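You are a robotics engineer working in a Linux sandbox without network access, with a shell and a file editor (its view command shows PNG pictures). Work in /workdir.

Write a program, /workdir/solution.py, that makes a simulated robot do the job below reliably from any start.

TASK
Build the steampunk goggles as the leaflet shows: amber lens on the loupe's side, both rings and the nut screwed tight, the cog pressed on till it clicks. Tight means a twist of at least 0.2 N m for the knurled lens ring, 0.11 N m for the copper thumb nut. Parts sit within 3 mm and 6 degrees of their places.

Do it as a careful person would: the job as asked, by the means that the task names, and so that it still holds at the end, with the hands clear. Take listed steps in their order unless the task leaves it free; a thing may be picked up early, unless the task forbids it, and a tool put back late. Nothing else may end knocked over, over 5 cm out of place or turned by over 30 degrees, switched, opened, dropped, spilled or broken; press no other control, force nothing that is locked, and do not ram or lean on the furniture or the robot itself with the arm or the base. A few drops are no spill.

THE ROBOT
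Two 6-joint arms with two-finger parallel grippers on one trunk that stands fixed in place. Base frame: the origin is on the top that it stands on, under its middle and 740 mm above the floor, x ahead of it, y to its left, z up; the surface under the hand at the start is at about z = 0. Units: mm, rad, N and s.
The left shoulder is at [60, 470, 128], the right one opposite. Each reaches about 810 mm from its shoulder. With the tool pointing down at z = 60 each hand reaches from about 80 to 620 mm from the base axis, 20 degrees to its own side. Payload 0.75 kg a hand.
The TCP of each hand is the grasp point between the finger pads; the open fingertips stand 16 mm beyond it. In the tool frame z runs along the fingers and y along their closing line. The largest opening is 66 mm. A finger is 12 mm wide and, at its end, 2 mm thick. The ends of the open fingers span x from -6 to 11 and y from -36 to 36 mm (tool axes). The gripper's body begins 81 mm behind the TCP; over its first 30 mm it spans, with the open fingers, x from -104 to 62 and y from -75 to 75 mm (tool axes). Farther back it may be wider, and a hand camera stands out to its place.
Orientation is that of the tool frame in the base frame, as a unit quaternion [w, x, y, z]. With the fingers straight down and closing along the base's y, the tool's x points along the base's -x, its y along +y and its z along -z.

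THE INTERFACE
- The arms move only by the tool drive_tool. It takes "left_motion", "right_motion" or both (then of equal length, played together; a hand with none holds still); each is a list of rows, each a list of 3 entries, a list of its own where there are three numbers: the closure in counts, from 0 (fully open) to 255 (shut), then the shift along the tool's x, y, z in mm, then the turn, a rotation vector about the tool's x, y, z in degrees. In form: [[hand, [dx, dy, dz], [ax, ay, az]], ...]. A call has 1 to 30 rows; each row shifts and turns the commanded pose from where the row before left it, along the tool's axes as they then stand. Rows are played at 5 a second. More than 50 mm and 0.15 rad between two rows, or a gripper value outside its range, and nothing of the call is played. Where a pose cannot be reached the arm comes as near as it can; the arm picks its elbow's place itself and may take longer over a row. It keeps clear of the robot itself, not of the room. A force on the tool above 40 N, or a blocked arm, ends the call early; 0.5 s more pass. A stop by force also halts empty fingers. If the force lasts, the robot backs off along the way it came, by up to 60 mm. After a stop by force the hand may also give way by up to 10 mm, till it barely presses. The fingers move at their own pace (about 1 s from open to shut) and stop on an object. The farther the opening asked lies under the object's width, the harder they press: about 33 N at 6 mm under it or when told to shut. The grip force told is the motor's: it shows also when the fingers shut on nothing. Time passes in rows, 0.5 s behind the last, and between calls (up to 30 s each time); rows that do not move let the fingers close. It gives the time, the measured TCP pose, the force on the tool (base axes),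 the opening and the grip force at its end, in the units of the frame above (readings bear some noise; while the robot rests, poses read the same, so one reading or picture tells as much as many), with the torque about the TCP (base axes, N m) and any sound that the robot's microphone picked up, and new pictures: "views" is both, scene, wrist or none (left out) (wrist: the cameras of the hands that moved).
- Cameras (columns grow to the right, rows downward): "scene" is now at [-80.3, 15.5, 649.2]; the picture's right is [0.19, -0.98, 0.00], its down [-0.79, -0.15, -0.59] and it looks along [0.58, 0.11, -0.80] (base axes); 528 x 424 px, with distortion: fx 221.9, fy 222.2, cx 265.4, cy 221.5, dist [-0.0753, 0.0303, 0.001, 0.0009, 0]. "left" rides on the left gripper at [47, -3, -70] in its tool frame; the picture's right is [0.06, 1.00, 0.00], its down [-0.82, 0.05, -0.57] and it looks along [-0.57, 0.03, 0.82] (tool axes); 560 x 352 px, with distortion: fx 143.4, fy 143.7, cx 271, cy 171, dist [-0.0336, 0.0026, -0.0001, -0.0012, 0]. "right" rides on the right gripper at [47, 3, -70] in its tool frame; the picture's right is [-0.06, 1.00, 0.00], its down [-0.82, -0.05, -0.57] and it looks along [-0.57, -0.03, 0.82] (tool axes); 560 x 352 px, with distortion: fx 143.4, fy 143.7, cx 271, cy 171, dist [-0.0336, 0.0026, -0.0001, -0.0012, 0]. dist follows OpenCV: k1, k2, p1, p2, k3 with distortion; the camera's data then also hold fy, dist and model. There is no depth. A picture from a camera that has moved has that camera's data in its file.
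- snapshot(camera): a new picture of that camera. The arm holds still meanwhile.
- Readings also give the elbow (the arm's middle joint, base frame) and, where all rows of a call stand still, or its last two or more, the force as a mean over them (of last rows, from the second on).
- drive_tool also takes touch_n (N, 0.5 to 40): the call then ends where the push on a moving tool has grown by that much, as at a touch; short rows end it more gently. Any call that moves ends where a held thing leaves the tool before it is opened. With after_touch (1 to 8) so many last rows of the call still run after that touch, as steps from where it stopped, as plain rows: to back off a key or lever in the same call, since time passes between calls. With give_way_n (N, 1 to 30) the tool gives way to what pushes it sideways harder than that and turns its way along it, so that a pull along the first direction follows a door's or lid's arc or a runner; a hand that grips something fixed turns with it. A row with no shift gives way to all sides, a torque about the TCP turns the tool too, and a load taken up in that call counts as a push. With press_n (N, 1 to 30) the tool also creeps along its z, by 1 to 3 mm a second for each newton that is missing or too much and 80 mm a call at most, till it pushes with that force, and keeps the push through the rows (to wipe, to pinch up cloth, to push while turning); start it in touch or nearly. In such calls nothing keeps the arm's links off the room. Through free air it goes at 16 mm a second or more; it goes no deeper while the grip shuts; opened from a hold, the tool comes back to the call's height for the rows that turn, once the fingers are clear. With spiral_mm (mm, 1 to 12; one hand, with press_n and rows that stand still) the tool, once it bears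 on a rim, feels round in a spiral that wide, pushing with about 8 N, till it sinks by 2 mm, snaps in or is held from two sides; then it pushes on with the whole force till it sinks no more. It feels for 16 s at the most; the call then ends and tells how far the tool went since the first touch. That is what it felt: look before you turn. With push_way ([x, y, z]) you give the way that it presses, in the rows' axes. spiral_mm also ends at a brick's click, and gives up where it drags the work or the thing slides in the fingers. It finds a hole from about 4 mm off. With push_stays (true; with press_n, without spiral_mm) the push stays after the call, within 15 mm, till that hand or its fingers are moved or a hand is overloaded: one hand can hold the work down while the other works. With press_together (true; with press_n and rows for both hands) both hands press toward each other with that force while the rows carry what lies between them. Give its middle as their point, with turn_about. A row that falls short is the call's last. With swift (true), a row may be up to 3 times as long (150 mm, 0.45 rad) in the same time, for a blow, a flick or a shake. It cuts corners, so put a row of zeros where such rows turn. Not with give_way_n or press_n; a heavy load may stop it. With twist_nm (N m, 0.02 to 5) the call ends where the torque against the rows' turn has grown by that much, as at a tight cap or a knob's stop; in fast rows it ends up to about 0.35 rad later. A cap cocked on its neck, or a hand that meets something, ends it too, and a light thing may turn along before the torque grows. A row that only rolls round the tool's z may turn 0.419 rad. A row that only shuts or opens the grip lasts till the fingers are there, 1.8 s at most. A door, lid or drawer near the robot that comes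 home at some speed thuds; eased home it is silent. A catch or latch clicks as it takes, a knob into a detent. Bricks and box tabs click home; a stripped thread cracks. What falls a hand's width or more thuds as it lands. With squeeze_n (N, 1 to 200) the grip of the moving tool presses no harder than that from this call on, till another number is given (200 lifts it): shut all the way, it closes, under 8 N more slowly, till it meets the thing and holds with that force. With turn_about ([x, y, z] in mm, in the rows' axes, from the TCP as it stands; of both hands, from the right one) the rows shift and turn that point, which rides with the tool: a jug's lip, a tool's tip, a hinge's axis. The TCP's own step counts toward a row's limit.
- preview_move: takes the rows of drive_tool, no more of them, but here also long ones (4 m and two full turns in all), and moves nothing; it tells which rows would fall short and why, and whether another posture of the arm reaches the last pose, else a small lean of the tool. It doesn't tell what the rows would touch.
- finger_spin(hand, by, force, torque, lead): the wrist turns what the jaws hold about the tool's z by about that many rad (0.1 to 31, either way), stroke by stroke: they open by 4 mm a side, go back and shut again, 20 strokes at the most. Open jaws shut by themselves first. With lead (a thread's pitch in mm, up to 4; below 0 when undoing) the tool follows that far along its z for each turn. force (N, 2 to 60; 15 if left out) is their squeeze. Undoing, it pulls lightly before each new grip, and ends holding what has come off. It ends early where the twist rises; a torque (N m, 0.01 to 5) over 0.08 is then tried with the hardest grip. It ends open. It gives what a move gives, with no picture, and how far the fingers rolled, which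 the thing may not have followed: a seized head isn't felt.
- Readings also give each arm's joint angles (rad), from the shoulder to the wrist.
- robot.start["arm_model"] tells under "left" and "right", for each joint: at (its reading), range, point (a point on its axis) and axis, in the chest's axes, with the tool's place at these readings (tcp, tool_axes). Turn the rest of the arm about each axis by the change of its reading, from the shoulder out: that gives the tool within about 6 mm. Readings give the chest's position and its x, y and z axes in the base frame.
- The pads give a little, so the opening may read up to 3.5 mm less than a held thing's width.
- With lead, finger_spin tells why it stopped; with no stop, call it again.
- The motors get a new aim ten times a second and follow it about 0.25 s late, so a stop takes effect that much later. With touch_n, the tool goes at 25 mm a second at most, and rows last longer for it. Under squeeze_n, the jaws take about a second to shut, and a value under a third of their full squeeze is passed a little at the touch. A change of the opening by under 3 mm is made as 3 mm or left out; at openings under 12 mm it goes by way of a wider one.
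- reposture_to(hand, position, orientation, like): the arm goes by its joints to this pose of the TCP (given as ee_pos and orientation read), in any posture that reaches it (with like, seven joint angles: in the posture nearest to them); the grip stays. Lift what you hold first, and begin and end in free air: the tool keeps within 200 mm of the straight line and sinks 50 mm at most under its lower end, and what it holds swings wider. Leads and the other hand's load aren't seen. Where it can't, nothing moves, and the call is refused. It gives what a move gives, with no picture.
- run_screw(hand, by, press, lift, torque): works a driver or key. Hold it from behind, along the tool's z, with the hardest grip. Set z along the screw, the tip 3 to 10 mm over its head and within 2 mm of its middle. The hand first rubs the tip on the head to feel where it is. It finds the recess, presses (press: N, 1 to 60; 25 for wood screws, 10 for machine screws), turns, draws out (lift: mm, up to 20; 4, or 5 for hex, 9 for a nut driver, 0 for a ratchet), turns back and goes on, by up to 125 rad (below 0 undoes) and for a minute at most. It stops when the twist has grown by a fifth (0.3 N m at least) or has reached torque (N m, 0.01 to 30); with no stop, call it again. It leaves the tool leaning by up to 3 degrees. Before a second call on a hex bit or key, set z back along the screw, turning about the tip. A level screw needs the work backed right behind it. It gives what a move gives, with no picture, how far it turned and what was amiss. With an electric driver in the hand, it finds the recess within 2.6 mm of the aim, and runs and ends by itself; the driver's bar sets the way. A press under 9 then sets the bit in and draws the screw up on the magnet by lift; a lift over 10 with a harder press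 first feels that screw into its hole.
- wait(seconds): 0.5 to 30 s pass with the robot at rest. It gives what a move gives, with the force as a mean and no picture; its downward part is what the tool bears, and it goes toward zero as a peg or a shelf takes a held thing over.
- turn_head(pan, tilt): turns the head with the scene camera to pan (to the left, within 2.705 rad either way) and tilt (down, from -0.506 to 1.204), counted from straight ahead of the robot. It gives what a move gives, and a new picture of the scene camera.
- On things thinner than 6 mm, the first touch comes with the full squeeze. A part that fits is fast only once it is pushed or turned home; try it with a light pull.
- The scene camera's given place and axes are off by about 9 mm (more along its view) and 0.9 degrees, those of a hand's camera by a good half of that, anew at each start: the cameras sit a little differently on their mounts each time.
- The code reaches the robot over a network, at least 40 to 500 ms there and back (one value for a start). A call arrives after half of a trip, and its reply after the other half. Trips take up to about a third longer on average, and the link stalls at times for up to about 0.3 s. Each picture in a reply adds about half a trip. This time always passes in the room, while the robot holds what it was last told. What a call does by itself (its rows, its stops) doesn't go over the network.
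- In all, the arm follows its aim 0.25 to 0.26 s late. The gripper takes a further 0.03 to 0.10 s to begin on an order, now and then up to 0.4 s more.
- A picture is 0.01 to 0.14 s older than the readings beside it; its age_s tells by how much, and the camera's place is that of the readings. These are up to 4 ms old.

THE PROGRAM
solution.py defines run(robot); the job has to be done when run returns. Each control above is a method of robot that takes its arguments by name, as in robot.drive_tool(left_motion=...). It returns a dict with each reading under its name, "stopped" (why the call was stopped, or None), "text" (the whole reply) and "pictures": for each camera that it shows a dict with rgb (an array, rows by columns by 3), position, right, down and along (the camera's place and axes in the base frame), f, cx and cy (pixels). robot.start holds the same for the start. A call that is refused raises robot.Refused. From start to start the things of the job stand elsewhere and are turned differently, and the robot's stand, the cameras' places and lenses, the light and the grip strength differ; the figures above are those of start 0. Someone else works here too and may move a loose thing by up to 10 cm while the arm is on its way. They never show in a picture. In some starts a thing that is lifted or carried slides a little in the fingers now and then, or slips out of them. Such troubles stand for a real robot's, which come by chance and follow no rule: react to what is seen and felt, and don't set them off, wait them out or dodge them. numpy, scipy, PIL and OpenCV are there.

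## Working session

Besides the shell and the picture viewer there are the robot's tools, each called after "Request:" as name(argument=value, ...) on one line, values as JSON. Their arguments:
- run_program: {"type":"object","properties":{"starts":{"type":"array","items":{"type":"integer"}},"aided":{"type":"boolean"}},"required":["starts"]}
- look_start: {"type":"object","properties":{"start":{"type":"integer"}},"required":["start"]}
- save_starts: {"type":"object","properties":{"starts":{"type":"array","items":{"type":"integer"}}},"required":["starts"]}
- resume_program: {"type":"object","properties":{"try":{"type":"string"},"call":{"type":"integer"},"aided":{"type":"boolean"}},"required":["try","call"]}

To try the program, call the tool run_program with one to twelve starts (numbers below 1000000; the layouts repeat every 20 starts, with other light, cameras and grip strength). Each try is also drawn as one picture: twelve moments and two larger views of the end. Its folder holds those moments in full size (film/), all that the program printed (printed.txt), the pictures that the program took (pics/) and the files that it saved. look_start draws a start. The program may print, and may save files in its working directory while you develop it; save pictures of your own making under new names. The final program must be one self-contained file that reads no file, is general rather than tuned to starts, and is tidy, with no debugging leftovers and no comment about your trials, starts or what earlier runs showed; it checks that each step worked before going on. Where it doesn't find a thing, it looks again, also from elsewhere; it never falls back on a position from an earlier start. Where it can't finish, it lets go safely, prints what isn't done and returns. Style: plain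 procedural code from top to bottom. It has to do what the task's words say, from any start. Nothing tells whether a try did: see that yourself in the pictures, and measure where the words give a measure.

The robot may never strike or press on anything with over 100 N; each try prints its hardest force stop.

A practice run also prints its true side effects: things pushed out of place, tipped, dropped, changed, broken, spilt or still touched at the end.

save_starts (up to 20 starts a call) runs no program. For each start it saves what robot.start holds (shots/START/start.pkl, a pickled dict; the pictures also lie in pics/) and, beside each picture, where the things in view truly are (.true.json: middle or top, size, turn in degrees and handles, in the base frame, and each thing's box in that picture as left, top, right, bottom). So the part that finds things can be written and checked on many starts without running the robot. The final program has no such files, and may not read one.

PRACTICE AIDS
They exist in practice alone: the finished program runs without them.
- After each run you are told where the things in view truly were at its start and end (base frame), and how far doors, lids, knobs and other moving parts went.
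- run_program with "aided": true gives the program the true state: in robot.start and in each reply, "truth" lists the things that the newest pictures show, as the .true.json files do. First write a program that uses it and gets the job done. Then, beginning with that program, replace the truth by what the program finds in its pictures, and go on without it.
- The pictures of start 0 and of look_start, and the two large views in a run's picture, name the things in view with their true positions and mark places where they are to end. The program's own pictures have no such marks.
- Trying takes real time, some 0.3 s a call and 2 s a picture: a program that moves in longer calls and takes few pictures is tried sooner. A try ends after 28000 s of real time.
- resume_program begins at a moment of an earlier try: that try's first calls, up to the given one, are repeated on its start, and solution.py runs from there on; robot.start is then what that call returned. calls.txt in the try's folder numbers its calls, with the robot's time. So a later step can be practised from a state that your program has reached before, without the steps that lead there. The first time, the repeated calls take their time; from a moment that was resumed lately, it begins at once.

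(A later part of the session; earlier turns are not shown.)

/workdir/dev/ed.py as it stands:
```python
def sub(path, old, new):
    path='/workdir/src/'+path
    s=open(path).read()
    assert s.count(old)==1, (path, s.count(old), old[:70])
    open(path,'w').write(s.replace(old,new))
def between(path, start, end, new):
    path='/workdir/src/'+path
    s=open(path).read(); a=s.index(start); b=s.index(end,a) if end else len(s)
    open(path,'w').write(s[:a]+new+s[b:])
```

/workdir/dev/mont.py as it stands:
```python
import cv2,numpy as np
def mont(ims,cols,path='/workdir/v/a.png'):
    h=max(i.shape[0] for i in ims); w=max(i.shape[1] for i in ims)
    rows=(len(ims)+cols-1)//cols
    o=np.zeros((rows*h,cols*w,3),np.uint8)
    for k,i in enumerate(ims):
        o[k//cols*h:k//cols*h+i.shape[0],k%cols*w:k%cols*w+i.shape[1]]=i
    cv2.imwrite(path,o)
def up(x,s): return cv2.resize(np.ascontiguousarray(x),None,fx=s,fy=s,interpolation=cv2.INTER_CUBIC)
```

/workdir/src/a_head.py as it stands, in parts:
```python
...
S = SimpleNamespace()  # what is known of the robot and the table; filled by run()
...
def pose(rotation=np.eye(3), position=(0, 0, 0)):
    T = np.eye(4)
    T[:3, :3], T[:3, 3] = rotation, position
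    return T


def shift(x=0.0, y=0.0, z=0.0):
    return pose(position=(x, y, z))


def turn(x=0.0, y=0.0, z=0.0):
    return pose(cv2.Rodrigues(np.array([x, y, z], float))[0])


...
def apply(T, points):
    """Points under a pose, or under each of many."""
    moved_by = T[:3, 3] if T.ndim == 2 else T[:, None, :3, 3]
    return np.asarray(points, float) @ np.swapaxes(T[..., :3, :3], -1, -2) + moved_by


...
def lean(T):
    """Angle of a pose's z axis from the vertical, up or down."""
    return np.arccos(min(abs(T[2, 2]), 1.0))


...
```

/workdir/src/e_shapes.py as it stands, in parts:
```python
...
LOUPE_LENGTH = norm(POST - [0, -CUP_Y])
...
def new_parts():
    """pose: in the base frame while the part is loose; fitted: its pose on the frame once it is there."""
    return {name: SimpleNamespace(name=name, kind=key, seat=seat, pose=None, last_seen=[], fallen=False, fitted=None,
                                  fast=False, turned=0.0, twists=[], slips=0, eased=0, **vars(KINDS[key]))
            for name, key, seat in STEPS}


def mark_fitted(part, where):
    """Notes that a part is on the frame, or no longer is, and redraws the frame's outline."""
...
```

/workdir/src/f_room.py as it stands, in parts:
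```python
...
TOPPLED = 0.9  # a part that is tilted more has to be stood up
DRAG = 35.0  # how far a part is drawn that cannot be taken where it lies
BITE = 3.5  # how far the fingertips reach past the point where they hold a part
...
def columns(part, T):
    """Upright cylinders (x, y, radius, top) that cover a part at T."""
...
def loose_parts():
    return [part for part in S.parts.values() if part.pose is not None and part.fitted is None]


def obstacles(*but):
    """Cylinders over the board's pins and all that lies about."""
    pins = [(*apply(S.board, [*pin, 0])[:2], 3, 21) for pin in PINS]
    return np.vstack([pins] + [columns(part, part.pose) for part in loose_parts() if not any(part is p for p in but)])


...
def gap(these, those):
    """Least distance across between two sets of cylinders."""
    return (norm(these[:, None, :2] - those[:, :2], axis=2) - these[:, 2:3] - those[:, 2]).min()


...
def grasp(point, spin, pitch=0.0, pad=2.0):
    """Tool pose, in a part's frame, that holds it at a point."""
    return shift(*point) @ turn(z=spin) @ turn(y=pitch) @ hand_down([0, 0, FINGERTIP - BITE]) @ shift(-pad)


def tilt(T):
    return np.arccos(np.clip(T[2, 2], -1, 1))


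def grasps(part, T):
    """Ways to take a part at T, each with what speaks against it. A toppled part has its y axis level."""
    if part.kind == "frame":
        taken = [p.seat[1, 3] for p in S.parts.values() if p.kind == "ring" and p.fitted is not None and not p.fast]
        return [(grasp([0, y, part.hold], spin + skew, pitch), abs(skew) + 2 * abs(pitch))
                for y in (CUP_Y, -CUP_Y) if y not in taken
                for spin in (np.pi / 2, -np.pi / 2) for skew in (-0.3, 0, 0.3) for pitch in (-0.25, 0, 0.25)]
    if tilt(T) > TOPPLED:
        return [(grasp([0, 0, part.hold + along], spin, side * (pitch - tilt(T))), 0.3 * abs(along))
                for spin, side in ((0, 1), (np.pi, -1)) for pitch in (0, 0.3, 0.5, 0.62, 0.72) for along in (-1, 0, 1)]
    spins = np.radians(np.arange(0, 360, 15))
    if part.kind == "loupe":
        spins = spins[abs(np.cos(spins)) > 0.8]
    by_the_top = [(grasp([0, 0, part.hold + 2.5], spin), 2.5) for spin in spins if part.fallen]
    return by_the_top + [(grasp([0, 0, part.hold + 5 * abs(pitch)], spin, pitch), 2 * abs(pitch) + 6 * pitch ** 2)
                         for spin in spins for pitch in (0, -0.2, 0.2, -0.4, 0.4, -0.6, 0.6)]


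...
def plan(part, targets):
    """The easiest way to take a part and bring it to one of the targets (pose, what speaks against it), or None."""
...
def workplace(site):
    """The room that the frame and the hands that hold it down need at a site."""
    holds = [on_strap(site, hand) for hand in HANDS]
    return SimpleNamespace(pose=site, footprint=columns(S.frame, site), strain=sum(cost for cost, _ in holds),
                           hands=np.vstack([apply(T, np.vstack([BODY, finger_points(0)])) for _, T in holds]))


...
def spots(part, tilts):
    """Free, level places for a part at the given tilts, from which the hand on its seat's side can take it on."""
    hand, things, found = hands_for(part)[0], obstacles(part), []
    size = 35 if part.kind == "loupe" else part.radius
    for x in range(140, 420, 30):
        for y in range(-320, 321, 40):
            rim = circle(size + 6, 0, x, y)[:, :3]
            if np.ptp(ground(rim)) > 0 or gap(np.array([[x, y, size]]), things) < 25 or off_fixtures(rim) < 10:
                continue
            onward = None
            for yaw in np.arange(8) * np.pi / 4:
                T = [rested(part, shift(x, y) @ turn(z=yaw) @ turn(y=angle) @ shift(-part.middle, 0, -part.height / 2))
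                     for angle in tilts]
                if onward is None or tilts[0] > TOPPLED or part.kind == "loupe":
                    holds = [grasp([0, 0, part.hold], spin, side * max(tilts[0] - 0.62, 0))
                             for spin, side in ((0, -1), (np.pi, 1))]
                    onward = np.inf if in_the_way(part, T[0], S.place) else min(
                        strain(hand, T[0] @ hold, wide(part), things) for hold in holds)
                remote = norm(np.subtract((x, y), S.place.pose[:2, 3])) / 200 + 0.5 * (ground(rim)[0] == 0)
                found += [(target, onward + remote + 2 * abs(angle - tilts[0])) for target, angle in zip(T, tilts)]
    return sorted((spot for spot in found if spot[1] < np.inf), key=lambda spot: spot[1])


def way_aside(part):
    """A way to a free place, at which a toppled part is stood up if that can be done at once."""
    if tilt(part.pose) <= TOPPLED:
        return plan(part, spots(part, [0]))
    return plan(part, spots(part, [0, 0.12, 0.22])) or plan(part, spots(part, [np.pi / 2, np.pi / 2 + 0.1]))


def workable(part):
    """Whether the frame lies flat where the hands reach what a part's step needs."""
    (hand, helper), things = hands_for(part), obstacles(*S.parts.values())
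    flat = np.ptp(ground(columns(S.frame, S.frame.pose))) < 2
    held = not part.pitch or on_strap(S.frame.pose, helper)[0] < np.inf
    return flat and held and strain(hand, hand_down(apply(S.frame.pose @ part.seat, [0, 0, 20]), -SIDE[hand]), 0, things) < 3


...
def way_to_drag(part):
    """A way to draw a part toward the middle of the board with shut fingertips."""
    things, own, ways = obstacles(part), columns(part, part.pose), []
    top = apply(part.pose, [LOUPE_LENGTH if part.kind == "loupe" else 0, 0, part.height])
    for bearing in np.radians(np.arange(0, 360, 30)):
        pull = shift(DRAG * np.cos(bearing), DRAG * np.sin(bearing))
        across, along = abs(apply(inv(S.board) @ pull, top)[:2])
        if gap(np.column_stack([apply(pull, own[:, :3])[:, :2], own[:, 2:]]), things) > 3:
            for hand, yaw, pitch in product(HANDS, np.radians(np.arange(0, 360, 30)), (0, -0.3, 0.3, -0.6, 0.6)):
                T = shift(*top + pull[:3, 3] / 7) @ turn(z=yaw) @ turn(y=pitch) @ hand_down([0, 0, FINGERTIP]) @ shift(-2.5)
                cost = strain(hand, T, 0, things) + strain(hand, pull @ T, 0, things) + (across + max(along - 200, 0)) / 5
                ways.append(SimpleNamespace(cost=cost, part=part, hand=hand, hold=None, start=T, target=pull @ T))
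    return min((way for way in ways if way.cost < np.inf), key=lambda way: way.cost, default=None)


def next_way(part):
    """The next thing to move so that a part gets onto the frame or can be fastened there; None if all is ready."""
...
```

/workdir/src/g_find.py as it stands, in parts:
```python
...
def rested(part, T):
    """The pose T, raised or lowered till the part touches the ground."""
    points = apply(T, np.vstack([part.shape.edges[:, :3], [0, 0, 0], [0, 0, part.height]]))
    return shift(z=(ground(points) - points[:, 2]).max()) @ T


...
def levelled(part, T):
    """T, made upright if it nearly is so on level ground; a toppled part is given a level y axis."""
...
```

```bash
cd /workdir && cat src/g_find.py; cat dev/drops.py dev/y5.py dev/x8.py dev/dbg.py
```

```text
# ---------------------------------------------------------------- finding things

CELL = 2.0
GRID = np.stack(np.meshgrid(np.arange(0, 600, CELL), np.arange(-520, 520, CELL), indexing="ij"), axis=-1)
# Tints (see tint) with their spreads.
AMBER, GREEN = ((0.42, -1.03, -0.51), (0.15, 0.25, 0.35)), ((-0.86, -0.33, -0.32), (0.3, 0.2, 0.35))
BRASS, BROWN = ((0.15, -0.6, -0.45), (0.15, 0.25, 0.55)), ((0.3, -0.15, -1.3), (0.2, 0.35, 0.45))
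BLACK, COPPER = ((0.08, 0.09, -1.6), (0.2, 0.2, 0.45)), ((0.54, -0.34, -0.96), (0.13, 0.15, 0.3))
SILVER, GLASS = ((-0.07, 0.2, -0.15), (0.1, 0.1, 0.25)), ((-0.09, 0.08, -0.6), (0.1, 0.1, 0.25))
# The parts from above, in the order of the search: tints, discs (x, y, outer and inner radius), headings to try.
LOOKS = {
    "frame": ((BROWN, BRASS), [(0, 40, 27, 19), (0, -40, 27, 19)] + [(0, y, 10, 0) for y in (-110, -92, -74, 0, 74, 92, 110)], 72),
    "amber lens": ((AMBER,), [(0, 0, 20, 0)], 1),
    "green lens": ((GREEN,), [(0, 0, 20, 0)], 1),
    "first ring": ((BRASS,), [(0, 0, 28, 18)], 1),
    "second ring": ((BRASS,), [(0, 0, 28, 18)], 1),
    "nut": ((COPPER,), [(0, 0, 10, 0)], 1),
    "loupe": ((SILVER, GLASS), [(19, 0, 15, 0), (-28, 0, 6, 0), (-15, 0, 3, 0), (-8, 0, 3, 0), (0, 0, 3, 0)], 36),
    "spacer": ((BLACK,), [(0, 0, 7, 0)], 1),
    "cog": ((SILVER,), [(0, 0, 10, 0)], 1),
}


def ground(points):
    """Height of the table, board or mat under points."""
    local = abs((points[..., :2] - S.board[:2, 3]) @ S.board[:2, :2])
    return np.where((local < MAT_HALF).all(-1), MAT_TOP, np.where((local < BOARD_HALF).all(-1), BOARD_TOP, 0.0))


def colours(view, points):
    """Colours that a picture shows at points of the base frame, and how sharply it shows them (0: not at all)."""
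    local = apply(inv(view.pose), points)
    pixels, far = project(view, local), norm(local, axis=-1)
    seen = (sample(view.clear, pixels, cv2.INTER_NEAREST) > 0) & (norm(local[..., :2], axis=-1) < 2.4 * local[..., 2])
    return sample(view.rgb, pixels), seen * (view.pose[2, 3] - points[..., 2]) / far * np.minimum(view.fx / far, 0.7) ** 2


def wood(view):
    """Colour of the board in a picture, by which its other colours are judged."""
    points = apply(S.board, [(x, y, BOARD_TOP) for x in range(-90, 91, 10) for y in range(-300, 301, 10)
                             if abs(x) > 60 or abs(y) > 135])
    rgb, weight = colours(view, points[None])
    if (weight > 0).sum() > 40:
        S.wood[view.hand] = np.percentile(rgb[weight > 0], 60, axis=0)
    return S.wood[view.hand]


def tint(rgb, board):
    """Redness, blueness and brightness against the board's, as logarithms."""
    r, g, b = np.moveaxis(np.log((rgb + 8) / (board + 8)), -1, 0)
    return np.stack([r - g, b - g, g], axis=-1)


def top_view(views):
    """The tint a little over the ground on which most pictures agree."""
    points = np.dstack([GRID, ground(GRID) + 6])
    tints, weights = zip(*((tint(rgb, wood(view)).astype(np.float16), weight.astype(np.float32))
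                           for view in views for rgb, weight in [colours(view, points)]))
    tints, weights = np.array(tints), np.array(weights)
    top = np.zeros(tints.shape[1:], np.float32)
    for channel in range(3):
        order = np.argsort(tints[..., channel], axis=0)
        total = np.cumsum(np.take_along_axis(weights, order, 0), axis=0)
        middle = np.take_along_axis(order, (total < total[-1] / 2).sum(0)[None], 0)
        top[..., channel] = np.take_along_axis(tints[..., channel], middle, 0)[0]
    return top


def likeness(top, *tints):
    """How much each cell looks like one of the tints, each given as mean and spread."""
    return np.max([np.exp(-0.5 * (((top - mean) / doubt) ** 2).sum(-1)) for mean, doubt in tints], axis=0)


def find_leaflet(top):
    """Notes where the leaflet stands, from its white foot. Gives the cells that it hides."""
    white = (top[..., 1] > 0.12) & (top[..., 2] > -0.45) & (apply(inv(S.board), np.dstack([GRID, top[..., 0]]))[..., 0] > 115)
    _, labels, sizes, _ = cv2.connectedComponentsWithStats(cv2.morphologyEx(white.astype(np.uint8), cv2.MORPH_OPEN, np.ones((3, 3))))
    if len(sizes) < 2:
        raise Trouble("the leaflet is not found")
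    cells = np.argwhere(labels == 1 + sizes[1:, 4].argmax())
    points = GRID[tuple(cells.T)]

    def foot(yaw):
        local = points @ turn(z=yaw)[:2, :2]
        return local[local[:, 0] < np.percentile(local[:, 0], 0.5) + 8]
    yaw = max(np.arange(-0.4, 0.4, 0.01), key=lambda a: len(foot(a)))
    S.leaflet = turn(z=yaw) @ shift(foot(yaw)[:, 0].min() + LEAFLET_DEPTH, np.percentile(foot(yaw)[:, 1], [1, 99]).mean())
    return cv2.fillConvexPoly(np.zeros(white.shape, np.uint8), cv2.convexHull(cells[:, ::-1].astype(np.int32)), 1) > 0


def stamp(discs, yaw):
    """Filter that answers to discs (x, y, outer radius, inner radius) which stand out from what is round them."""
    half = int((max(np.hypot(x, y) + outer for x, y, outer, _ in discs) + 12) / CELL)
    cells = CELL * np.moveaxis(np.mgrid[-half:half + 1, -half:half + 1], 0, -1) @ turn(z=yaw)[:2, :2]
    away = [norm(cells - [x, y], axis=-1) for x, y, _, _ in discs]
    inside = np.any([(d <= outer) & (d >= inner) for d, (_, _, outer, inner) in zip(away, discs)], axis=0)
    beyond = np.min([d - outer for d, (_, _, outer, _) in zip(away, discs)], axis=0)
    around = (beyond > 5) & (beyond < 12)
    return (inside / inside.sum() - around / around.sum()).astype(np.float32)


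def coloured(like, discs, T):
    """How much more the discs at T have of a likeness than what is round them."""
    return float(sample(cv2.filter2D(like.astype(np.float32), -1, stamp(discs, heading(T))),
                        (T[None, None, 1::-1, 3] - GRID[0, 0, ::-1]) / CELL)[0, 0])


def candidates(like, free, discs, yaws, count):
    """The places where a map of likeness fits the discs best."""
    like = np.where(free, like, np.median(like)).astype(np.float32)
    answers = np.array([cv2.filter2D(like, -1, stamp(discs, yaw)) for yaw in np.arange(yaws) * 2 * np.pi / yaws])
    best, found = answers.max(axis=0) * free, []
    for _ in range(count):
        cell = np.unravel_index(best.argmax(), best.shape)
        found.append(shift(*GRID[cell]) @ turn(z=answers[:, cell[0], cell[1]].argmax() * 2 * np.pi / yaws))
        best[norm(GRID - GRID[cell], axis=-1) < 25] = -1
    return found


def rested(part, T):
    """The pose T, raised or lowered till the part touches the ground."""
    points = apply(T, np.vstack([part.shape.edges[:, :3], [0, 0, 0], [0, 0, part.height]]))
    return shift(z=(ground(points) - points[:, 2]).max()) @ T


def postures(part, T):
    """The ways in which a part may lie with its middle near T: upright, over the board's edge, toppled or overturned."""
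    turns = [np.eye(4)]
    if part.kind in ("spacer", "nut", "cog"):
        turns += [turn(z=yaw) @ turn(y=np.pi / 2) for yaw in np.arange(6 if part.kind == "spacer" else 12) * np.pi / 6]
    if part.kind == "nut":
        turns += [turn(z=yaw) @ turn(y=0.76) for yaw in np.arange(12) * np.pi / 6]
    if part.kind in ("ring", "nut", "cog"):
        turns.append(turn(y=np.pi))
    local = apply(inv(S.board), T[:3, 3])
    for axis in (0, 1):
        if part.kind != "frame" and abs(abs(local[axis]) - BOARD_HALF[axis]) < max(part.radius, part.middle) + 8:
            across = T[:3, :3].T @ np.cross(UP, S.board[:3, axis] * np.sign(local[axis]))
            turns += [turn(*across * angle) for angle in (0.14, 0.26, 0.4, 0.58)]
    return [rested(part, T @ turned @ shift(-part.middle, 0, -part.height / 2)) for turned in turns]


def closest(views, point, count):
    """The pictures of the hands that show a place best."""
    around = point + np.array([[(0, 0, 0), (12, 0, 0), (-12, 0, 0), (0, 12, 0), (0, -12, 0)]])
    sharpness = np.array([colours(view, around)[1].mean() if view.hand else 0 for view in views])
    return [views[k] for k in np.argsort(-sharpness)[:count] if sharpness[k] > 0]


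def examine(part, T, views):
    """The pose of a part near T that the closest pictures bear out best, and how well."""
    views = closest(views, T[:3, 3] + [0, 0, 15], 6)
    if len(views) < 2:
        return T, 0.0
    jitter = np.array([T @ twist(x) @ inv(T) for x in S.random.normal(size=(120, 6)) * [4, 4, 0, 0, 0, 0.07]])
    trials, found = [], []
    for posture in postures(part, T):
        poses = jitter @ posture
        score = sum(evidence(view, inv(view.pose) @ poses, outline(part.shape, apply(inv(posture), view.pose[:3, 3])),
                             False, part.shape.strong) for view in views)
        trials.append((score.max(), poses[score.argmax()]))
    for _, start in sorted(trials, key=lambda trial: -trial[0])[:4]:
        T, quality = refit(part.shape, start, views, spread(1.5, 1, 0.01 if part.kind == "frame" else 0.05, 0.05), 60, 2)
        afloat = abs(rested(part, T)[2, 3] - T[2, 3])
        found.append((quality - 0.03 * np.clip(afloat - 2, 0, 4) - 0.03 * tilt(T), T))
    quality, T = max(found, key=lambda trial: trial[0])
    return collar_end(T, views) if part.kind == "nut" else T, quality


def collar_end(T, views):
    """A toppled nut's pose, turned end for end if the pictures show its collar at the other end."""
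    def redness(way):
        collar = apply(way, circle(3, 2)[None, :, :3])
        return sum((tint(rgb, 0)[..., 0] * weight).sum() for rgb, weight in (colours(view, collar) for view in views))
    return max((T, T @ END_FOR_END), key=redness) if lean(T) > 1 else T


def levelled(part, T):
    """T, made upright if it nearly is so on level ground; a toppled part is given a level y axis."""
    if tilt(T) > TOPPLED and part.kind != "loupe":
        return shift(*T[:3, 3]) @ turn(z=np.arctan2(T[1, 2], T[0, 2])) @ turn(y=tilt(T))
    flat = rested(part, shift(*apply(T, [part.middle, 0, part.height / 2])) @ turn(z=heading(T)) @ shift(-part.middle))
    rim = apply(flat, part.shape.edges[:, :3])
    doubt = 0.25 if np.ptp(ground(rim)) == 0 else 0.07
    return flat if tilt(T) < doubt and abs(flat[2, 3] - T[2, 3]) < 2.5 else T


def distinct(places):
    return [place for k, place in enumerate(places) if all(norm(place - other) > 4 for other in places[:k])]


def find_lying(part, places, like, views):
    """The pose in which a part lies on the ground at one of the places, or None."""
    found, best = None, 0.42
    for place in places + [place @ turn(z=np.pi) for place in places if part is S.frame]:
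        T, quality = examine(part, place, views)
        middle = T @ shift(part.middle, 0, part.height / 2)
        colour = coloured(like, LOOKS[part.name][1], middle)
        merit = quality + 0.4 * colour + sum(0.07 * (norm((middle - last)[:2, 3]) < 8) for last in part.last_seen)
        say('   ', part.name, T[:3, 3], round(quality, 2), round(merit - quality, 2))  # DEBUG
        if merit > best and (colour > 0.1 or part.kind != "lens"):
            found, best = levelled(part, T), merit
    return found


def find_parts(views):
    """Looks for the leaflet and all that is not on the frame. Gives the parts that need a closer look, and where."""
    top = top_view(views)
    free = ~find_leaflet(top) & (norm(GRID, axis=-1) > 80) & (norm(abs(GRID) - [60, 470], axis=-1) > 95)
    steep = np.sqrt(sum((slope ** 2).sum(-1) for slope in slopes(top, 0.8)))
    busy, mat = steep / (steep + 0.08), ground(GRID) == MAT_TOP
    bare = mat * likeness(top, (np.median(top[mat], axis=0), (0.08, 0.08, 0.17)))
    missing = []
    for name, (tints, discs, yaws) in LOOKS.items():
        part = S.parts[name]
        if part.fitted is not None:
            continue
        if part.pose is not None:
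            middle = apply(part.pose, [part.middle, 0, part.height / 2])
            part.last_seen = [shift(*middle[:2]) @ turn(z=heading(part.pose) * (yaws > 1))]
        like = likeness(top, *tints) * (1 - bare)
        places = candidates(like, free, discs, yaws, 3) + candidates(like + 2 * busy * (1 - bare), free, discs, yaws, 2)
        untaken = [last for last in part.last_seen if free[norm(GRID - last[:2, 3], axis=-1) < 3].all()]
        part.pose = None if part.fallen else find_lying(part, distinct(places + untaken), like, views)
        if part.pose is None:
            missing.append((part, distinct(part.last_seen + places)))
        else:
            for x, y, radius, _ in columns(part, part.pose):
                free &= norm(GRID - [x, y], axis=-1) > radius + 4
    return missing
import sys; sys.path.insert(0,'/workdir/dev')
from load import *
import re
def say(*a): pass
TRUTH_NAME = {'frame':'goggle frame','amber lens':'amber goggle lens','green lens':'green goggle lens','first ring':'knurled lens ring','second ring':'knurled lens ring',
  'spacer':'black loupe spacer','loupe':'swing loupe','nut':'copper thumb nut','cog':'silver brow cog'}
def cases(runs):
    """yields (run, record, views) with S set as at that search"""
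    for run in runs:
        d=pickle.load(open(run+'/log.pkl','rb'))
        for k,v in d['state'].items(): setattr(S,k,v)
        recs=list(S.records)
        if not recs:
            n=len(d['log']); recs=[dict(name='green lens',first=n-21,last=n,fitted={m:p.fitted for m,p in S.parts.items()},found={m:p.pose for m,p in S.parts.items()},cal={h:S.arm[h].calibration for h in HANDS})]
        drops={}
        for l in open(run+'/debug.txt'):
            m=re.match(r'\d+s DROP ([a-z ]+) [\d.]+ \[(.*)\]',l)
            if m: drops[m[1]]=np.array(m[2].split(),float)
        for r in recs:
            for h in HANDS: S.arm[h].calibration=r['cal'][h]; S.arm[h].holding=None
            old=S.parts; S.parts=new_parts(); S.frame=S.parts['frame']
            for m,p in S.parts.items(): p.pose=r['found'][m]; p.fitted=r['fitted'][m]
            S.frame.shape=joined(bare_frame(), *(moved(p.shape, p.fitted) for p in S.parts.values() if p.fitted is not None),strong=15.0)
            views=[]
            for e in d['log'][r['first']:r['last']]:
                S.reply=e['reply']; v=make_view(e['picture'],e['hand']); v.entry=e; views.append(v)
            find_board(views[0],S.board)
            tr={}
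            for e in d['log'][r['first']:r['last']]:
                for t in e['reply']['truth']: tr[(t['name'],round(t['centre'][0]/8),round(t['centre'][1]/8))]=t
            f=[t for t in tr.values() if t['name']=='goggle frame'][0]
            W=S.frame.pose@inv(shift(*f['centre'][:2],f['foot_top_z'][0])@turn(z=np.radians(f['yaw']+90)))
            ts=[dict(t,at=apply(W,t['centre'])) for t in tr.values() if t['name']==TRUTH_NAME[r['name']]]
            drop=drops.get(r['name'])
            if drop is None or (run[-3:]=='125' and 'ring' in r['name']): drop=ts[0]['at']+[5,-4,30]
            if 'ring' in r['name']:
                ts=[t for t in ts if not any(p.fitted is not None and p.kind=='ring' and norm(apply(S.frame.pose@p.fitted,[0,0,7])-t['at'])<6 for p in S.parts.values())]
            t=min(ts,key=lambda t:norm(t['at']-drop))
            yield run,r,views,t,drop
RUNS=sorted(glob.glob('/workdir/runs/029_*'))
if __name__=='__main__':
    ims=[]
    for run,r,views,t,drop in cases(RUNS):
        sharp=np.array([colours(v,t['at'][None,None])[1][0,0] for v in views])
        print(run[-3:],r['name'],t['at'],t['tilt'],drop-t['at'],np.sort(sharp)[::-1][:6])
        for k in np.argsort(-sharp)[[0,2]]:
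            im=crop(views[k],shift(*t['at']),[0,0,0],55,[],200); cv2.putText(im,run[-3:]+' '+r['name'],(3,14),0,.45,(255,255,255),1); ims.append(im)
    mont(ims,8)
import sys; sys.path.insert(0,'/workdir/dev')
import load
from drops import *
load.look_round=lambda place: []
LINES=[]
load.say=lambda *a: LINES.append(a)
for run,r,views,t,drop in cases([x for x in RUNS if x[-3:] in sys.argv[1].split(',')]):
    part=S.parts[r['name']]; t0=time.time(); LINES.clear()
    yaw=heading(S.frame.pose@part.seat) if r['name']!='loupe' or run[-3:] in ('123','127','130') else np.radians(t['yaw']+20)
    part.pose=shift(*drop)@turn(z=yaw)@(shift(-28) if part.kind=='loupe' and run[-3:]=='125' else np.eye(4)); part.fallen=True
    miss_=find_parts(views)
    for p,places in miss_:
        if p is part or p.kind==part.kind: find_fallen(p,places,views)
    ps=[p for p in S.parts.values() if p.kind==part.kind and p.pose is not None]
    print(run[-3:],r['name'],t['at'],t['tilt'],f'{time.time()-t0:.0f}s',[p.name for p,_ in miss_],
      [(p.name,round(norm(apply(p.pose,[p.middle,0,p.height/2])-t['at']),1),round(np.degrees(tilt(p.pose))),p.fitted is not None) for p in ps],[f"{l[1][:3]} {l[-1]}" for l in LINES if 'rumm' in l[0]],flush=True)
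    S.begun=True
    for p in ps:
      if p.fitted is None and (p is part):
        for k in range(3):
          try:
            w=next_way(p); print('        ->',w.part.name,w.hand,round(w.cost,1),'DRAG' if w.hold is None else 'seat' if w.seat is not None else (w.target[:3,3].round(),round(tilt(w.target),2)),'' if w.hold is None else (round(lean(w.part.pose@w.hold),2),round(lean(w.target@w.hold),2)),flush=True)
            if w.hold is None or w.seat is not None: break
            w.part.pose=w.target if tilt(w.target)>.9 or tilt(w.target)<.01 else rested(w.part,shift(*w.target[:3,3]))
          except Trouble as e: print('        -> !!',e); break
def drop(part, share, rng):
    for _ in range(4):
        way = next_way(part) if S.frame.pose is not None and part.pose is not None else None
        if way is None: return
        if way.part is part and way.seat is not None: break
        (drag if way.hold is None else carry)(way)
    else: return
    hand = way.hand
    if not approach(way): return
    take(way)
    clear = max(part.entry + 14, POST_TOP + 12 - way.seat[2, 3])
    end = shift(z=clear) @ holding_at(hand, S.frame.pose @ way.seat)
    back = unit((tool(hand) - end)[:3, 3] * [1, 1, 0])
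    travel(hand, shift(*back * share + [*rng.normal(size=2) * min(share, 20) / 3, 0]) @ end)
    say('DROP', part.name, share, tool(hand)[:3, 3])
    S.arm[hand].holding = None
    grip(hand, min(66, opening(hand) + 12))
    call('wait', seconds=1)
    say(extra(S.reply))
def experiment(robot):
    rng = np.random.default_rng(int(abs(robot.start['left_ee_pos'][0] * 10 + robot.start['right_ee_pos'][1] * 1000) + robot.start['pictures']['scene']['rgb'].sum() % 1000))
    begin(robot); S.parts = new_parts(); S.frame, S.sure, S.begun, S.troubles = S.parts["frame"], False, False, 0
    S.records = []
    clear_hands(); search()
    names = [n for n, _, _ in STEPS[1:]]
    k = int(rng.choice([0, 1, 2, 2, 3, 4, 4, 5, 5]))
    for _ in range(16):
        todo = [S.parts[n] for n in names[:k] if S.parts[n].fitted is None]
        if not todo: break
        def step():
            way = next_way(todo[0]); (drag if way.hold is None else carry)(way)
        if not attempt(step) or not S.sure: attempt(clear_hands); attempt(search)
    for n in names[k:k + 3 + (k >= 4)]:
        attempt(lambda: drop(S.parts[n], float(rng.choice([0, 12, 25, 40, 55])), rng))
        attempt(clear_hands)
        first = len(LOG)
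        attempt(search)
        S.records.append(dict(name=n, first=first, last=len(LOG), fitted={m: p.fitted for m, p in S.parts.items()}, found={m: p.pose for m, p in S.parts.items()}, cal={h: S.arm[h].calibration.copy() for h in HANDS}))
        say('TRUTH', [(t['name'][-12:], t['centre'], t.get('tilt')) for t in LOG[first]['reply'].get('truth', []) if t['name'] in (TRUTH_NAME[n], 'goggle frame')])
# ---- development helpers
import pickle, time
np.set_printoptions(precision=2, suppress=True, linewidth=170)
DEG = np.array([1, 1, 1, 57.3, 57.3, 57.3])
LOG = []
DBG = open('debug.txt', 'w')
_make_view = make_view
def make_view(picture, hand=None):
    v = _make_view(picture, hand)
    v.picture = picture; v.index = len(LOG)
    LOG.append(dict(picture=picture, hand=hand, reply={k: x for k, x in S.reply.items() if k != 'pictures'}, tag=getattr(S, 'tag', ''),
                    calibration=S.arm[hand].calibration.copy() if hand else None))
    return v
def dump(**more):
    state = {k: v for k, v in vars(S).items() if k not in ('robot', 'views', 'scene', 'reply', 'random')}
    pickle.dump(dict(log=LOG, state=state, truth=S.robot.start.get('truth'), **more), open('log.pkl', 'wb'))
def extra(r):
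    return [l for l in r['text'].split('\n') if not l.startswith(('left_', 'right_', 'chest', 'head', 'clock', 'left joints', 'right joints', 'truth', 'stops so far'))]
TRUTH_NAME = {'frame':'goggle frame','amber lens':'amber goggle lens','green lens':'green goggle lens','first ring':'knurled lens ring','second ring':'knurled lens ring',
  'spacer':'black loupe spacer','loupe':'swing loupe','nut':'copper thumb nut','cog':'silver brow cog'}
def from_truth():
    tr = S.robot.start['truth']
    b = [t for t in tr if 'board' in t['name']][0]
    W = S.board @ inv(shift(*b['centre'][:2]) @ turn(z=np.radians(b['yaw'] + 90)))
    S.W = W; S.parts = new_parts(); S.frame = S.parts['frame']
    for n, p in S.parts.items():
        t = [t for t in tr if t['name'] == TRUTH_NAME[n]][-1 if n == 'second ring' else 0]
        p.pose = W @ shift(*t['centre'][:2], t['foot_top_z'][0]) @ turn(z=np.radians(t['yaw']))
        if n == 'loupe': p.pose = p.pose @ shift(-28)
        if n == 'frame': p.pose = p.pose @ turn(z=np.pi/2)
    t = [t for t in tr if 'leaflet' in t['name']][0]
    S.leaflet = W @ shift(*t['centre'][:2]) @ turn(z=np.radians(t['yaw'] + 90))
def say(*a):
    print(f"{S.reply['clock']:.0f}s", *a, file=DBG, flush=True)
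def state(h):
    r = S.reply
    return f"F{np.array(r[h+'_ft_force'])} M{np.array(r[h+'_ft_torque'])} w{r[h+'_gripper_width']} g{r[h+'_grip_force']} {extra(r)}"
def save_state():
    pickle.dump({k: v for k, v in vars(S).items() if k not in ('robot', 'views', 'scene', 'reply')}, open(f'state_{getattr(S, "tag", "")}.pkl', 'wb'))
def run(robot):
    try:
        experiment(robot)
    except Exception:
        import traceback; print(traceback.format_exc()[-1500:])
    finally:
        dump()
```

```bash
cd /workdir && cat dev/ed.py dev/load.py && cat dev/p15.py && python3 - <<'E'
import sys; sys.path.insert(0,'dev')
from ed import *
E
cat dev/tmp.py | head -30
```

```text
def sub(path, old, new):
    path='/workdir/src/'+path
    s=open(path).read()
    assert s.count(old)==1, (path, s.count(old), old[:70])
    open(path,'w').write(s.replace(old,new))
def between(path, start, end, new):
    path='/workdir/src/'+path
    s=open(path).read(); a=s.index(start); b=s.index(end,a) if end else len(s)
    open(path,'w').write(s[:a]+new+s[b:])
import sys,glob,pickle,time,json
sys.path.insert(0,'/workdir/dev')
for _f in sorted(glob.glob('/workdir/src/[a-z]_*.py')): exec(compile(open(_f).read(),_f,'exec'))
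from mont import *
np.set_printoptions(precision=2,suppress=True,linewidth=170)
S.random=np.random.default_rng(0)
DEG=np.array([1,1,1,57.3,57.3,57.3])
def overlay(view,items,s=3,box=None,gamma=1):
    im=up((255*(view.rgb[:,:,::-1]/255)**gamma).astype(np.uint8),s)
    for k,(shape,T) in enumerate(items):
        px,_,seen=in_picture(view,T,outline(shape,inv(T)[:3,3]))
        for u in px[seen]: cv2.circle(im,tuple(int(round(x*16)) for x in ((u+.5)*s-.5)),12,[(255,255,0),(0,255,0),(255,0,255)][k%3],-1,cv2.LINE_AA,4)
    if box is not None:
        x0,y0,x1,y1=[int(v*s) for v in box]; o=np.zeros((y1-y0,x1-x0,3),np.uint8)
        a=im[max(y0,0):max(y1,0),max(x0,0):max(x1,0)]; o[max(-y0,0):max(-y0,0)+a.shape[0],max(-x0,0):max(-x0,0)+a.shape[1]]=a; im=o
    return im
def load_run(path, calibrated='final'):
    d=pickle.load(open(path+'/log.pkl','rb'))
    for k,v in d['state'].items(): setattr(S,k,v)
    views=[]
    for e in d['log']:
        S.reply=e['reply']; v=make_view(e['picture'],e['hand']); v.tag=e['tag']; v.entry=e; views.append(v)
    return d,views
def ray(view,px):
    K=np.array([[view.fx,0,view.cx],[0,view.fy,view.cy],[0,0,1]])
    u=cv2.undistortPointsIter(np.array(px,float).reshape(-1,1,2),K,np.array(view.distortion,float),None,None,(3,50,1e-9)).reshape(-1,2)
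    return np.c_[u,np.ones(len(u))]@view.pose[:3,:3].T
def crop(view,T,P,r,items,size=480,gamma=1):
    c=apply(inv(view.pose)@T,P); px=project(view,c); rad=r*view.fx/max(c[2],1)
    s=size/2/rad
    M=np.array([[s,0,size/2-s*px[0]],[0,s,size/2-s*px[1]]])
    im=cv2.warpAffine((255*(view.rgb[:,:,::-1]/255)**gamma).astype(np.uint8),M,(size,size),flags=cv2.INTER_CUBIC)
    for k,(shape,Ts) in enumerate(items):
        Tc=inv(view.pose)@Ts
        p,_,seen=in_picture(view,Tc,outline(shape,inv(Tc)[:3,3]))
        for u in p[seen]: cv2.circle(im,tuple(int(round(x*16)) for x in (M@np.r_[u,1])),16,[(255,255,0),(0,255,0),(255,0,255)][k%3],-1,cv2.LINE_AA,4)
    return im
exec(open('/workdir/dev/load.py').read())
import sys
for n in map(int,sys.argv[1:]):
    S.parts=new_parts(); S.frame=S.parts['frame']; S.begun=False
    S.board,S.leaflet,P,S.arm=pickle.load(open(f'/workdir/cache/found{n}.pkl','rb'))
    for k,p in S.parts.items(): p.pose=levelled(p,P[k]) if tilt(P[k])>.9 else P[k]
    out=[]; t0=time.time()
    try:
      for _ in range(40):
            if not undone(): break
            action,p=undone()[0]
            w=next_way(p)
            if w is None:
                p.fast=True
                if action=='screw': out.append(f"[{on_strap(S.frame.pose,hands_for(p)[1])[0]:.1f}]")
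                continue
            q=w.part
            if w.hold is None:
                out.append(f'DRAG {q.name} {w.hand} {w.cost:.1f}'); q.pose=rested(q,shift(*(w.target-w.start)[:3,3]*.6)@shift(*q.pose[:3,3])@turn(z=heading(q.pose))); continue
            out.append(f"{q.name[:3]}.{w.hand[0]}{w.cost:.1f}"+(f"p{lean(w.target@w.hold):.1f}" if lean(w.target@w.hold)>.05 else '')+('' if w.seat is not None else f"->({w.target[0,3]:.0f},{w.target[1,3]:.0f},{np.degrees(heading(w.target)):.0f},t{tilt(w.target):.1f})"))
            S.begun|= q is S.frame or w.seat is not None
            if w.seat is not None: mark_fitted(q,w.seat); continue
            q.pose=w.target if tilt(w.target)>.9 or tilt(w.target)<.01 else rested(q,shift(*w.target[:3,3]))
    except Trouble as e: out.append('!!'+str(e))
    print(n,' '.join(out),round(time.time()-t0),flush=True)
import sys; sys.path.insert(0,'/workdir/dev')
from ed import *
sub('i_fallen.py','''    if any(twin is not None and norm((twin - T)[:3, 3]) < 8 for twin in twins):
''','''    if any(twin is not None and norm((twin - T)[:3] @ [0, 0, part.height / 2, 1]) < 8 for twin in twins):
''')
sub('i_fallen.py','''    return quality + colour - 0.03 * depth - 0.12 * max(2 - witnesses, 0), T''','''    return quality + colour - 0.03 * depth - 0.12 * max(2 - witnesses, 0) - 0.1 * (tilt(T) > 2.4), T''')
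sub('i_fallen.py','''[(upright, 0.2, 50), (upright, 2.0, 70)]''','''[(upright, 0.04, 10), (upright, 0.2, 50), (upright, 2.0, 70)]''')
sub('i_fallen.py','''key=lambda trial: -trial[0])[:4]]''','''key=lambda trial: -trial[0])[:2 + count // 25]]''')
```

```bash
cd /workdir && cat > dev/tmp.py <<'E'
import sys; sys.path.insert(0,'/workdir/dev')
from ed import *
sub('f_room.py','''        return [(grasp([0, 0, part.hold + along], spin, side * (pitch - tilt(T))), 0.3 * abs(along))
                for spin, side in ((0, 1), (np.pi, -1)) for pitch in (0, 0.3, 0.5, 0.62, 0.72) for along in (-1, 0, 1)]
''','''        overturned = tilt(T) > OVERTURNED
        return [(turn(z=yaw) @ grasp([0, 0, part.hold + along], spin, side * (pitch - tilt(T))), 0.3 * abs(along))
                for spin, side in ((0, 1), (np.pi, -1)) for pitch in (0, 0.3, 0.5, 0.62, 0.72, 0.8)
                for along in ((-2, -3.5) if overturned else (-1, 0, 1))
                for yaw in np.radians(np.arange(0, 360, 30 if tilt(T) > np.pi - 0.1 else 360))]
''')
sub('f_room.py','''DRAG = 35.0''','''OVERTURNED = 2.4  # and beyond this it is first laid on its side
DRAG = 35.0''')
sub('i_fallen.py','(tilt(T) > 2.4)','(tilt(T) > OVERTURNED)')
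sub('f_room.py','''    top = apply(part.pose, [LOUPE_LENGTH if part.kind == "loupe" else 0, 0, part.height])
''','''    top = np.r_[apply(part.pose, [LOUPE_LENGTH * (part.kind == "loupe"), 0, part.height / 2])[:2], own[:, 3].max()]
''')
E
python3 dev/tmp.py; cat > dev/y6.py <<'E'
exec(open('/workdir/dev/load.py').read())
import sys
def say(*a): pass
rng=np.random.default_rng(1)
def sim(p):
    out=[]
    try:
      for k in range(5):
        w=next_way(p); q=w.part
        if w.hold is None:
            out.append(f'DRAG {w.cost:.1f}'); q.pose=rested(q,shift(*(w.target-w.start)[:3,3]*.6)@q.pose); continue
        out.append(f"{q.name[:3]}.{w.hand[0]}{w.cost:.1f}({lean(q.pose@w.hold):.2f},{lean(w.target@w.hold):.2f})"+('SEAT' if w.seat is not None else f"->({w.target[0,3]:.0f},{w.target[1,3]:.0f},t{tilt(w.target):.1f})"))
        if w.seat is not None: break
        q.pose=levelled(q,w.target) if tilt(w.target)>.9 or tilt(w.target)<.01 else rested(q,shift(*w.target[:3,3])); q.fallen=False
    except Trouble as e: out.append('!!'+str(e))
    return ' '.join(out)
for n in map(int,sys.argv[1].split(',')):
  for name,ang in [x.split(':') for x in sys.argv[2].split(',')]:
    name=name.replace('_',' '); ang=float(ang)
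    S.parts=new_parts(); S.frame=S.parts['frame']; S.begun=True
    S.board,S.leaflet,P,S.arm=pickle.load(open(f'/workdir/cache/found{n}.pkl','rb'))
    for k,p in S.parts.items(): p.pose=levelled(p,P[k]) if tilt(P[k])>.9 else P[k]
    S.frame.pose=shift(230,20,10)
    for k,p in S.parts.items():
        if k==name: break
        if k!='frame': mark_fitted(p,p.seat); p.fast=True
    S.place=workplace(S.frame.pose)
    for p in loose_parts():
        if p is not S.frame and p.name!=name and gap(columns(p,p.pose),S.place.footprint)<10: p.pose=None
    p=S.parts[name]
    while True:
        xy=(S.frame.pose@p.seat)[:2,3]+rng.normal(size=2)*45
        T=rested(p,shift(*xy)@turn(z=rng.uniform(0,6.3))@turn(y=ang))
        if gap(columns(p,T),obstacles(p))>0: break
    p.pose=levelled(p,T); p.fallen=True; t0=time.time()
    print(n,name,ang,xy.round(),f'gap {gap(columns(p,T),obstacles(p)):.0f}',sim(p),f'{time.time()-t0:.0f}s',flush=True)
E
timeout 550 python3 dev/y6.py 100,101,102 nut:3.1415,first_ring:3.1415,cog:3.1415,nut:1.57,spacer:1.57,first_ring:1.57
```

```text
100 nut 3.1415 [279. -60.] gap 9 fra.l4.2(0.00,0.00)->(228,28,t0.0) nut.r9.3(0.50,0.97)->(297,-80,t1.7) nut.r5.9(0.50,0.95)->(292,-80,t0.2) nut.r0.0(0.00,0.00)SEAT 27s
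100 first ring 3.1415 [156.  -9.] gap 19 lou.r5.5(0.20,0.20)->(390,-340,t0.0) DRAG 18.4 fra.l4.1(0.00,0.00)->(241,28,t0.0) DRAG 13.7 fra.l4.2(0.00,0.00)->(254,28,t0.0) 6s
100 cog 3.1415 [178.  15.] gap 23 DRAG 16.3 DRAG 12.0 fra.l4.2(0.00,0.00)->(254,28,t0.0) DRAG 6.5 fra.l4.7(0.00,0.00)->(267,12,t0.0) 34s
100 nut 1.57 [287. -53.] gap 17 nut.l6.8(0.72,0.63)->(200,-158,t0.2) nut.r0.0(0.00,0.00)SEAT 5s
100 spacer 1.57 [188. -47.] gap 15 spa.r3.2(0.00,0.00)->(277,-40,t1.6) spa.r4.8(0.50,0.85)->(292,-2,t0.2) spa.r0.2(0.00,0.00)SEAT 5s
100 first ring 1.57 [285.  -3.] gap 1 fir.l3.8(0.00,0.00)->(230,207,t1.6) fir.r5.4(0.72,0.63)->(411,-201,t0.2) fir.r0.1(0.00,0.00)SEAT 1s
101 nut 3.1415 [184.  17.] gap 20 DRAG 20.4 fra.l4.1(0.00,0.00)->(241,28,t0.0) DRAG 18.1 DRAG 17.0 fra.l4.3(0.00,0.00)->(241,28,t0.0) 11s
101 first ring 3.1415 [119.   8.] gap 58 DRAG 27.7 DRAG 21.9 DRAG 24.3 DRAG 24.2 fra.r4.2(0.00,0.00)->(241,28,t0.0) 5s
101 cog 3.1415 [269.   2.] gap 5 fra.l5.1(0.00,0.00)->(215,12,t0.0) cog.r9.4(0.50,0.97)->(355,-125,t1.7) cog.l4.6(0.72,0.73)->(292,40,t0.2) cog.l0.5(0.00,0.00)SEAT 34s
101 nut 1.57 [ 204. -103.] gap 3 nut.r3.5(0.00,0.00)->(355,-35,t1.6) nut.r4.1(0.62,0.73)->(292,-120,t0.2) nut.r0.0(0.00,0.00)SEAT 4s
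101 spacer 1.57 [ 325. -115.] gap 54 spa.r5.1(0.30,1.05)->(352,-42,t0.2) spa.r0.2(0.00,0.00)SEAT 2s
101 first ring 1.57 [134. -20.] gap 40 DRAG 23.5 DRAG 22.5 fra.l4.1(0.00,0.00)->(241,28,t0.0) DRAG 17.8 fra.l4.2(0.00,0.00)->(254,28,t0.0) 3s
102 nut 3.1415 [284. -32.] gap 16 nut.r8.1(0.50,0.97)->(265,-245,t1.7) nut.r5.3(0.72,0.73)->(201,-199,t0.2) nut.r0.0(0.00,0.00)SEAT 16s
102 first ring 3.1415 [179. -55.] gap 6 fir.r10.4(0.50,1.05)->(380,-313,t1.7) fir.r6.3(0.72,0.73)->(379,-39,t0.2) fir.r0.4(0.00,0.00)SEAT 7s
102 cog 3.1415 [175.  28.] gap 25 DRAG 10.1 DRAG 6.2 fra.l4.2(0.00,0.00)->(241,28,t0.0) DRAG 2.0 fra.l4.3(0.00,0.00)->(254,28,t0.0) 39s
102 nut 1.57 [307. -19.] gap 24 nut.r6.5(0.50,0.85)->(171,-121,t0.2) nut.r0.0(0.00,0.00)SEAT 4s
102 spacer 1.57 [ 254. -135.] gap 2 spa.r5.5(0.30,1.05)->(292,-2,t0.2) spa.r0.2(0.00,0.00)SEAT 3s
102 first ring 1.57 [312.  71.] gap 15 fir.l5.4(0.62,0.73)->(379,-39,t0.2) fir.r0.4(0.00,0.00)SEAT 3s
```

```bash
cd /workdir && cat > dev/tmp.py <<'E'
import sys; sys.path.insert(0,'/workdir/dev')
from ed import *
between('f_room.py','def way_aside(part):','def workable(part):','''def way_aside(part):
    """A way to a free place. A toppled part is stood up there, an overturned one laid on its side, if the hands can."""
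    if tilt(part.pose) <= TOPPLED:
        return plan(part, spots(part, [0]))
    lying = [np.pi / 2, np.pi / 2 + 0.1]
    better, same = (lying, [np.pi]) if tilt(part.pose) > OVERTURNED else ([0, 0.12, 0.22], lying)
    return plan(part, spots(part, better)) or plan(part, spots(part, same))


''')
sub('f_room.py','''                    holds = [grasp([0, 0, part.hold], spin, side * max(tilts[0] - 0.62, 0))
''','''                    holds = [grasp([0, 0, part.hold - 3.5 * (tilts[0] > OVERTURNED)], spin, side * max(tilts[0] - 0.62, 0))
''')
E
python3 dev/tmp.py; timeout 550 python3 dev/y6.py 100,101,102,103 nut:3.1415,first_ring:3.1415,cog:3.1415,cog:2.6
```

```text
100 nut 3.1415 [279. -60.] gap 9 nut.r3.3(0.00,0.00)->(200,-160,t3.1) nut.r7.8(0.62,0.85)->(265,-245,t1.7) nut.r5.1(0.72,0.73)->(232,-160,t0.2) nut.r0.0(0.00,0.00)SEAT 16s
100 first ring 3.1415 [156.  -9.] gap 19 fir.l4.5(0.30,0.30)->(230,200,t3.1) fir.l7.3(0.72,0.87)->(230,207,t1.7) fir.r5.6(0.72,0.73)->(411,-201,t0.2) fir.r0.1(0.00,0.00)SEAT 4s
100 cog 3.1415 [178.  15.] gap 23 cog.l3.4(0.00,0.00)->(290,80,t3.1) cog.r7.5(0.72,0.75)->(295,-205,t1.7) cog.r5.0(0.72,0.73)->(291,-41,t0.2) cog.r0.9(0.00,0.00)SEAT 22s
100 cog 2.6 [280.  29.] gap 18 DRAG 4.3 cog.l6.8(0.30,0.63)->(320,167,t1.7) cog.r4.5(0.72,0.73)->(291,-41,t0.2) cog.r0.9(0.00,0.00)SEAT 8s
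101 nut 3.1415 [273. -23.] gap 4 nut.r4.6(0.30,0.30)->(290,-120,t3.1) nut.r7.7(0.72,0.75)->(355,-45,t1.7) nut.r5.2(0.62,0.83)->(292,-120,t0.2) nut.r0.0(0.00,0.00)SEAT 15s
101 first ring 3.1415 [129. -26.] gap 45 fir.l7.0(0.50,0.50)->(260,200,t3.1) fir.l7.0(0.50,1.05)->(325,165,t1.7) fir.r8.6(0.62,0.83)->(141,-239,t0.2) fir.r0.2(0.00,0.00)SEAT 3s
101 cog 3.1415 [181.  35.] gap 16 cog.l5.3(0.30,0.30)->(290,80,t3.1) cog.l7.2(0.62,0.85)->(355,85,t1.7) cog.r4.8(0.72,0.73)->(292,-40,t0.2) cog.l0.9(0.00,0.00)SEAT 18s
101 cog 2.6 [284.  14.] gap 22 cog.r6.0(0.30,0.63)->(265,-245,t1.7) cog.r5.0(0.62,0.83)->(291,-1,t0.2) cog.r0.6(0.00,0.00)SEAT 6s
102 nut 3.1415 [307. -45.] gap 38 nut.l8.6(0.80,0.67)->(350,47,t1.7) nut.r5.4(0.72,0.73)->(201,-199,t0.2) nut.r0.0(0.00,0.00)SEAT 19s
102 first ring 3.1415 [162.  59.] gap 12 fir.r4.9(0.30,0.30)->(380,-40,t3.1) fir.r7.8(0.62,0.85)->(235,-325,t1.7) fir.r6.1(0.72,0.73)->(379,-39,t0.2) fir.r0.4(0.00,0.00)SEAT 8s
102 cog 3.1415 [283.  22.] gap 21 cog.l3.3(0.00,0.00)->(290,120,t3.1) cog.r8.9(0.62,0.85)->(265,-245,t1.7) cog.r5.2(0.72,0.73)->(291,-1,t0.2) cog.r0.6(0.00,0.00)SEAT 31s
102 cog 2.6 [275.  89.] gap 10 fra.l4.3(0.00,0.00)->(215,28,t0.0) cog.l7.2(0.00,0.54)->(290,-80,t3.1) cog.l7.6(0.80,0.67)->(290,87,t1.7) cog.r4.9(0.72,0.73)->(262,-120,t0.2) cog.r0.5(0.00,0.00)SEAT 27s
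103 nut 3.1415 [141. -34.] gap 51 nut.r4.9(0.30,0.30)->(200,-160,t3.1) nut.r7.7(0.62,0.85)->(295,-205,t1.7) nut.r5.0(0.62,0.83)->(351,-41,t0.2) nut.r0.1(0.00,0.00)SEAT 17s
103 first ring 3.1415 [185. -76.] gap 2 fir.r4.1(0.00,0.00)->(170,-280,t3.1) fir.r7.9(0.50,0.97)->(415,-205,t1.7) fir.r6.1(0.72,0.73)->(202,-280,t0.2) fir.r0.1(0.00,0.00)SEAT 14s
103 cog 3.1415 [269.   2.] gap 5 cog.r4.3(0.00,0.00)->(290,-40,t3.1) cog.r7.5(0.72,0.75)->(295,-205,t1.7) cog.r4.9(0.72,0.73)->(292,-40,t0.2) cog.l0.8(0.00,0.00)SEAT 22s
103 cog 2.6 [202.  20.] gap 3 fra.l4.5(0.00,0.00)->(254,12,t0.0) cog.l6.0(0.30,0.63)->(350,47,t1.7) cog.r4.9(0.72,0.73)->(262,-160,t0.2) cog.r0.5(0.00,0.00)SEAT 9s
```

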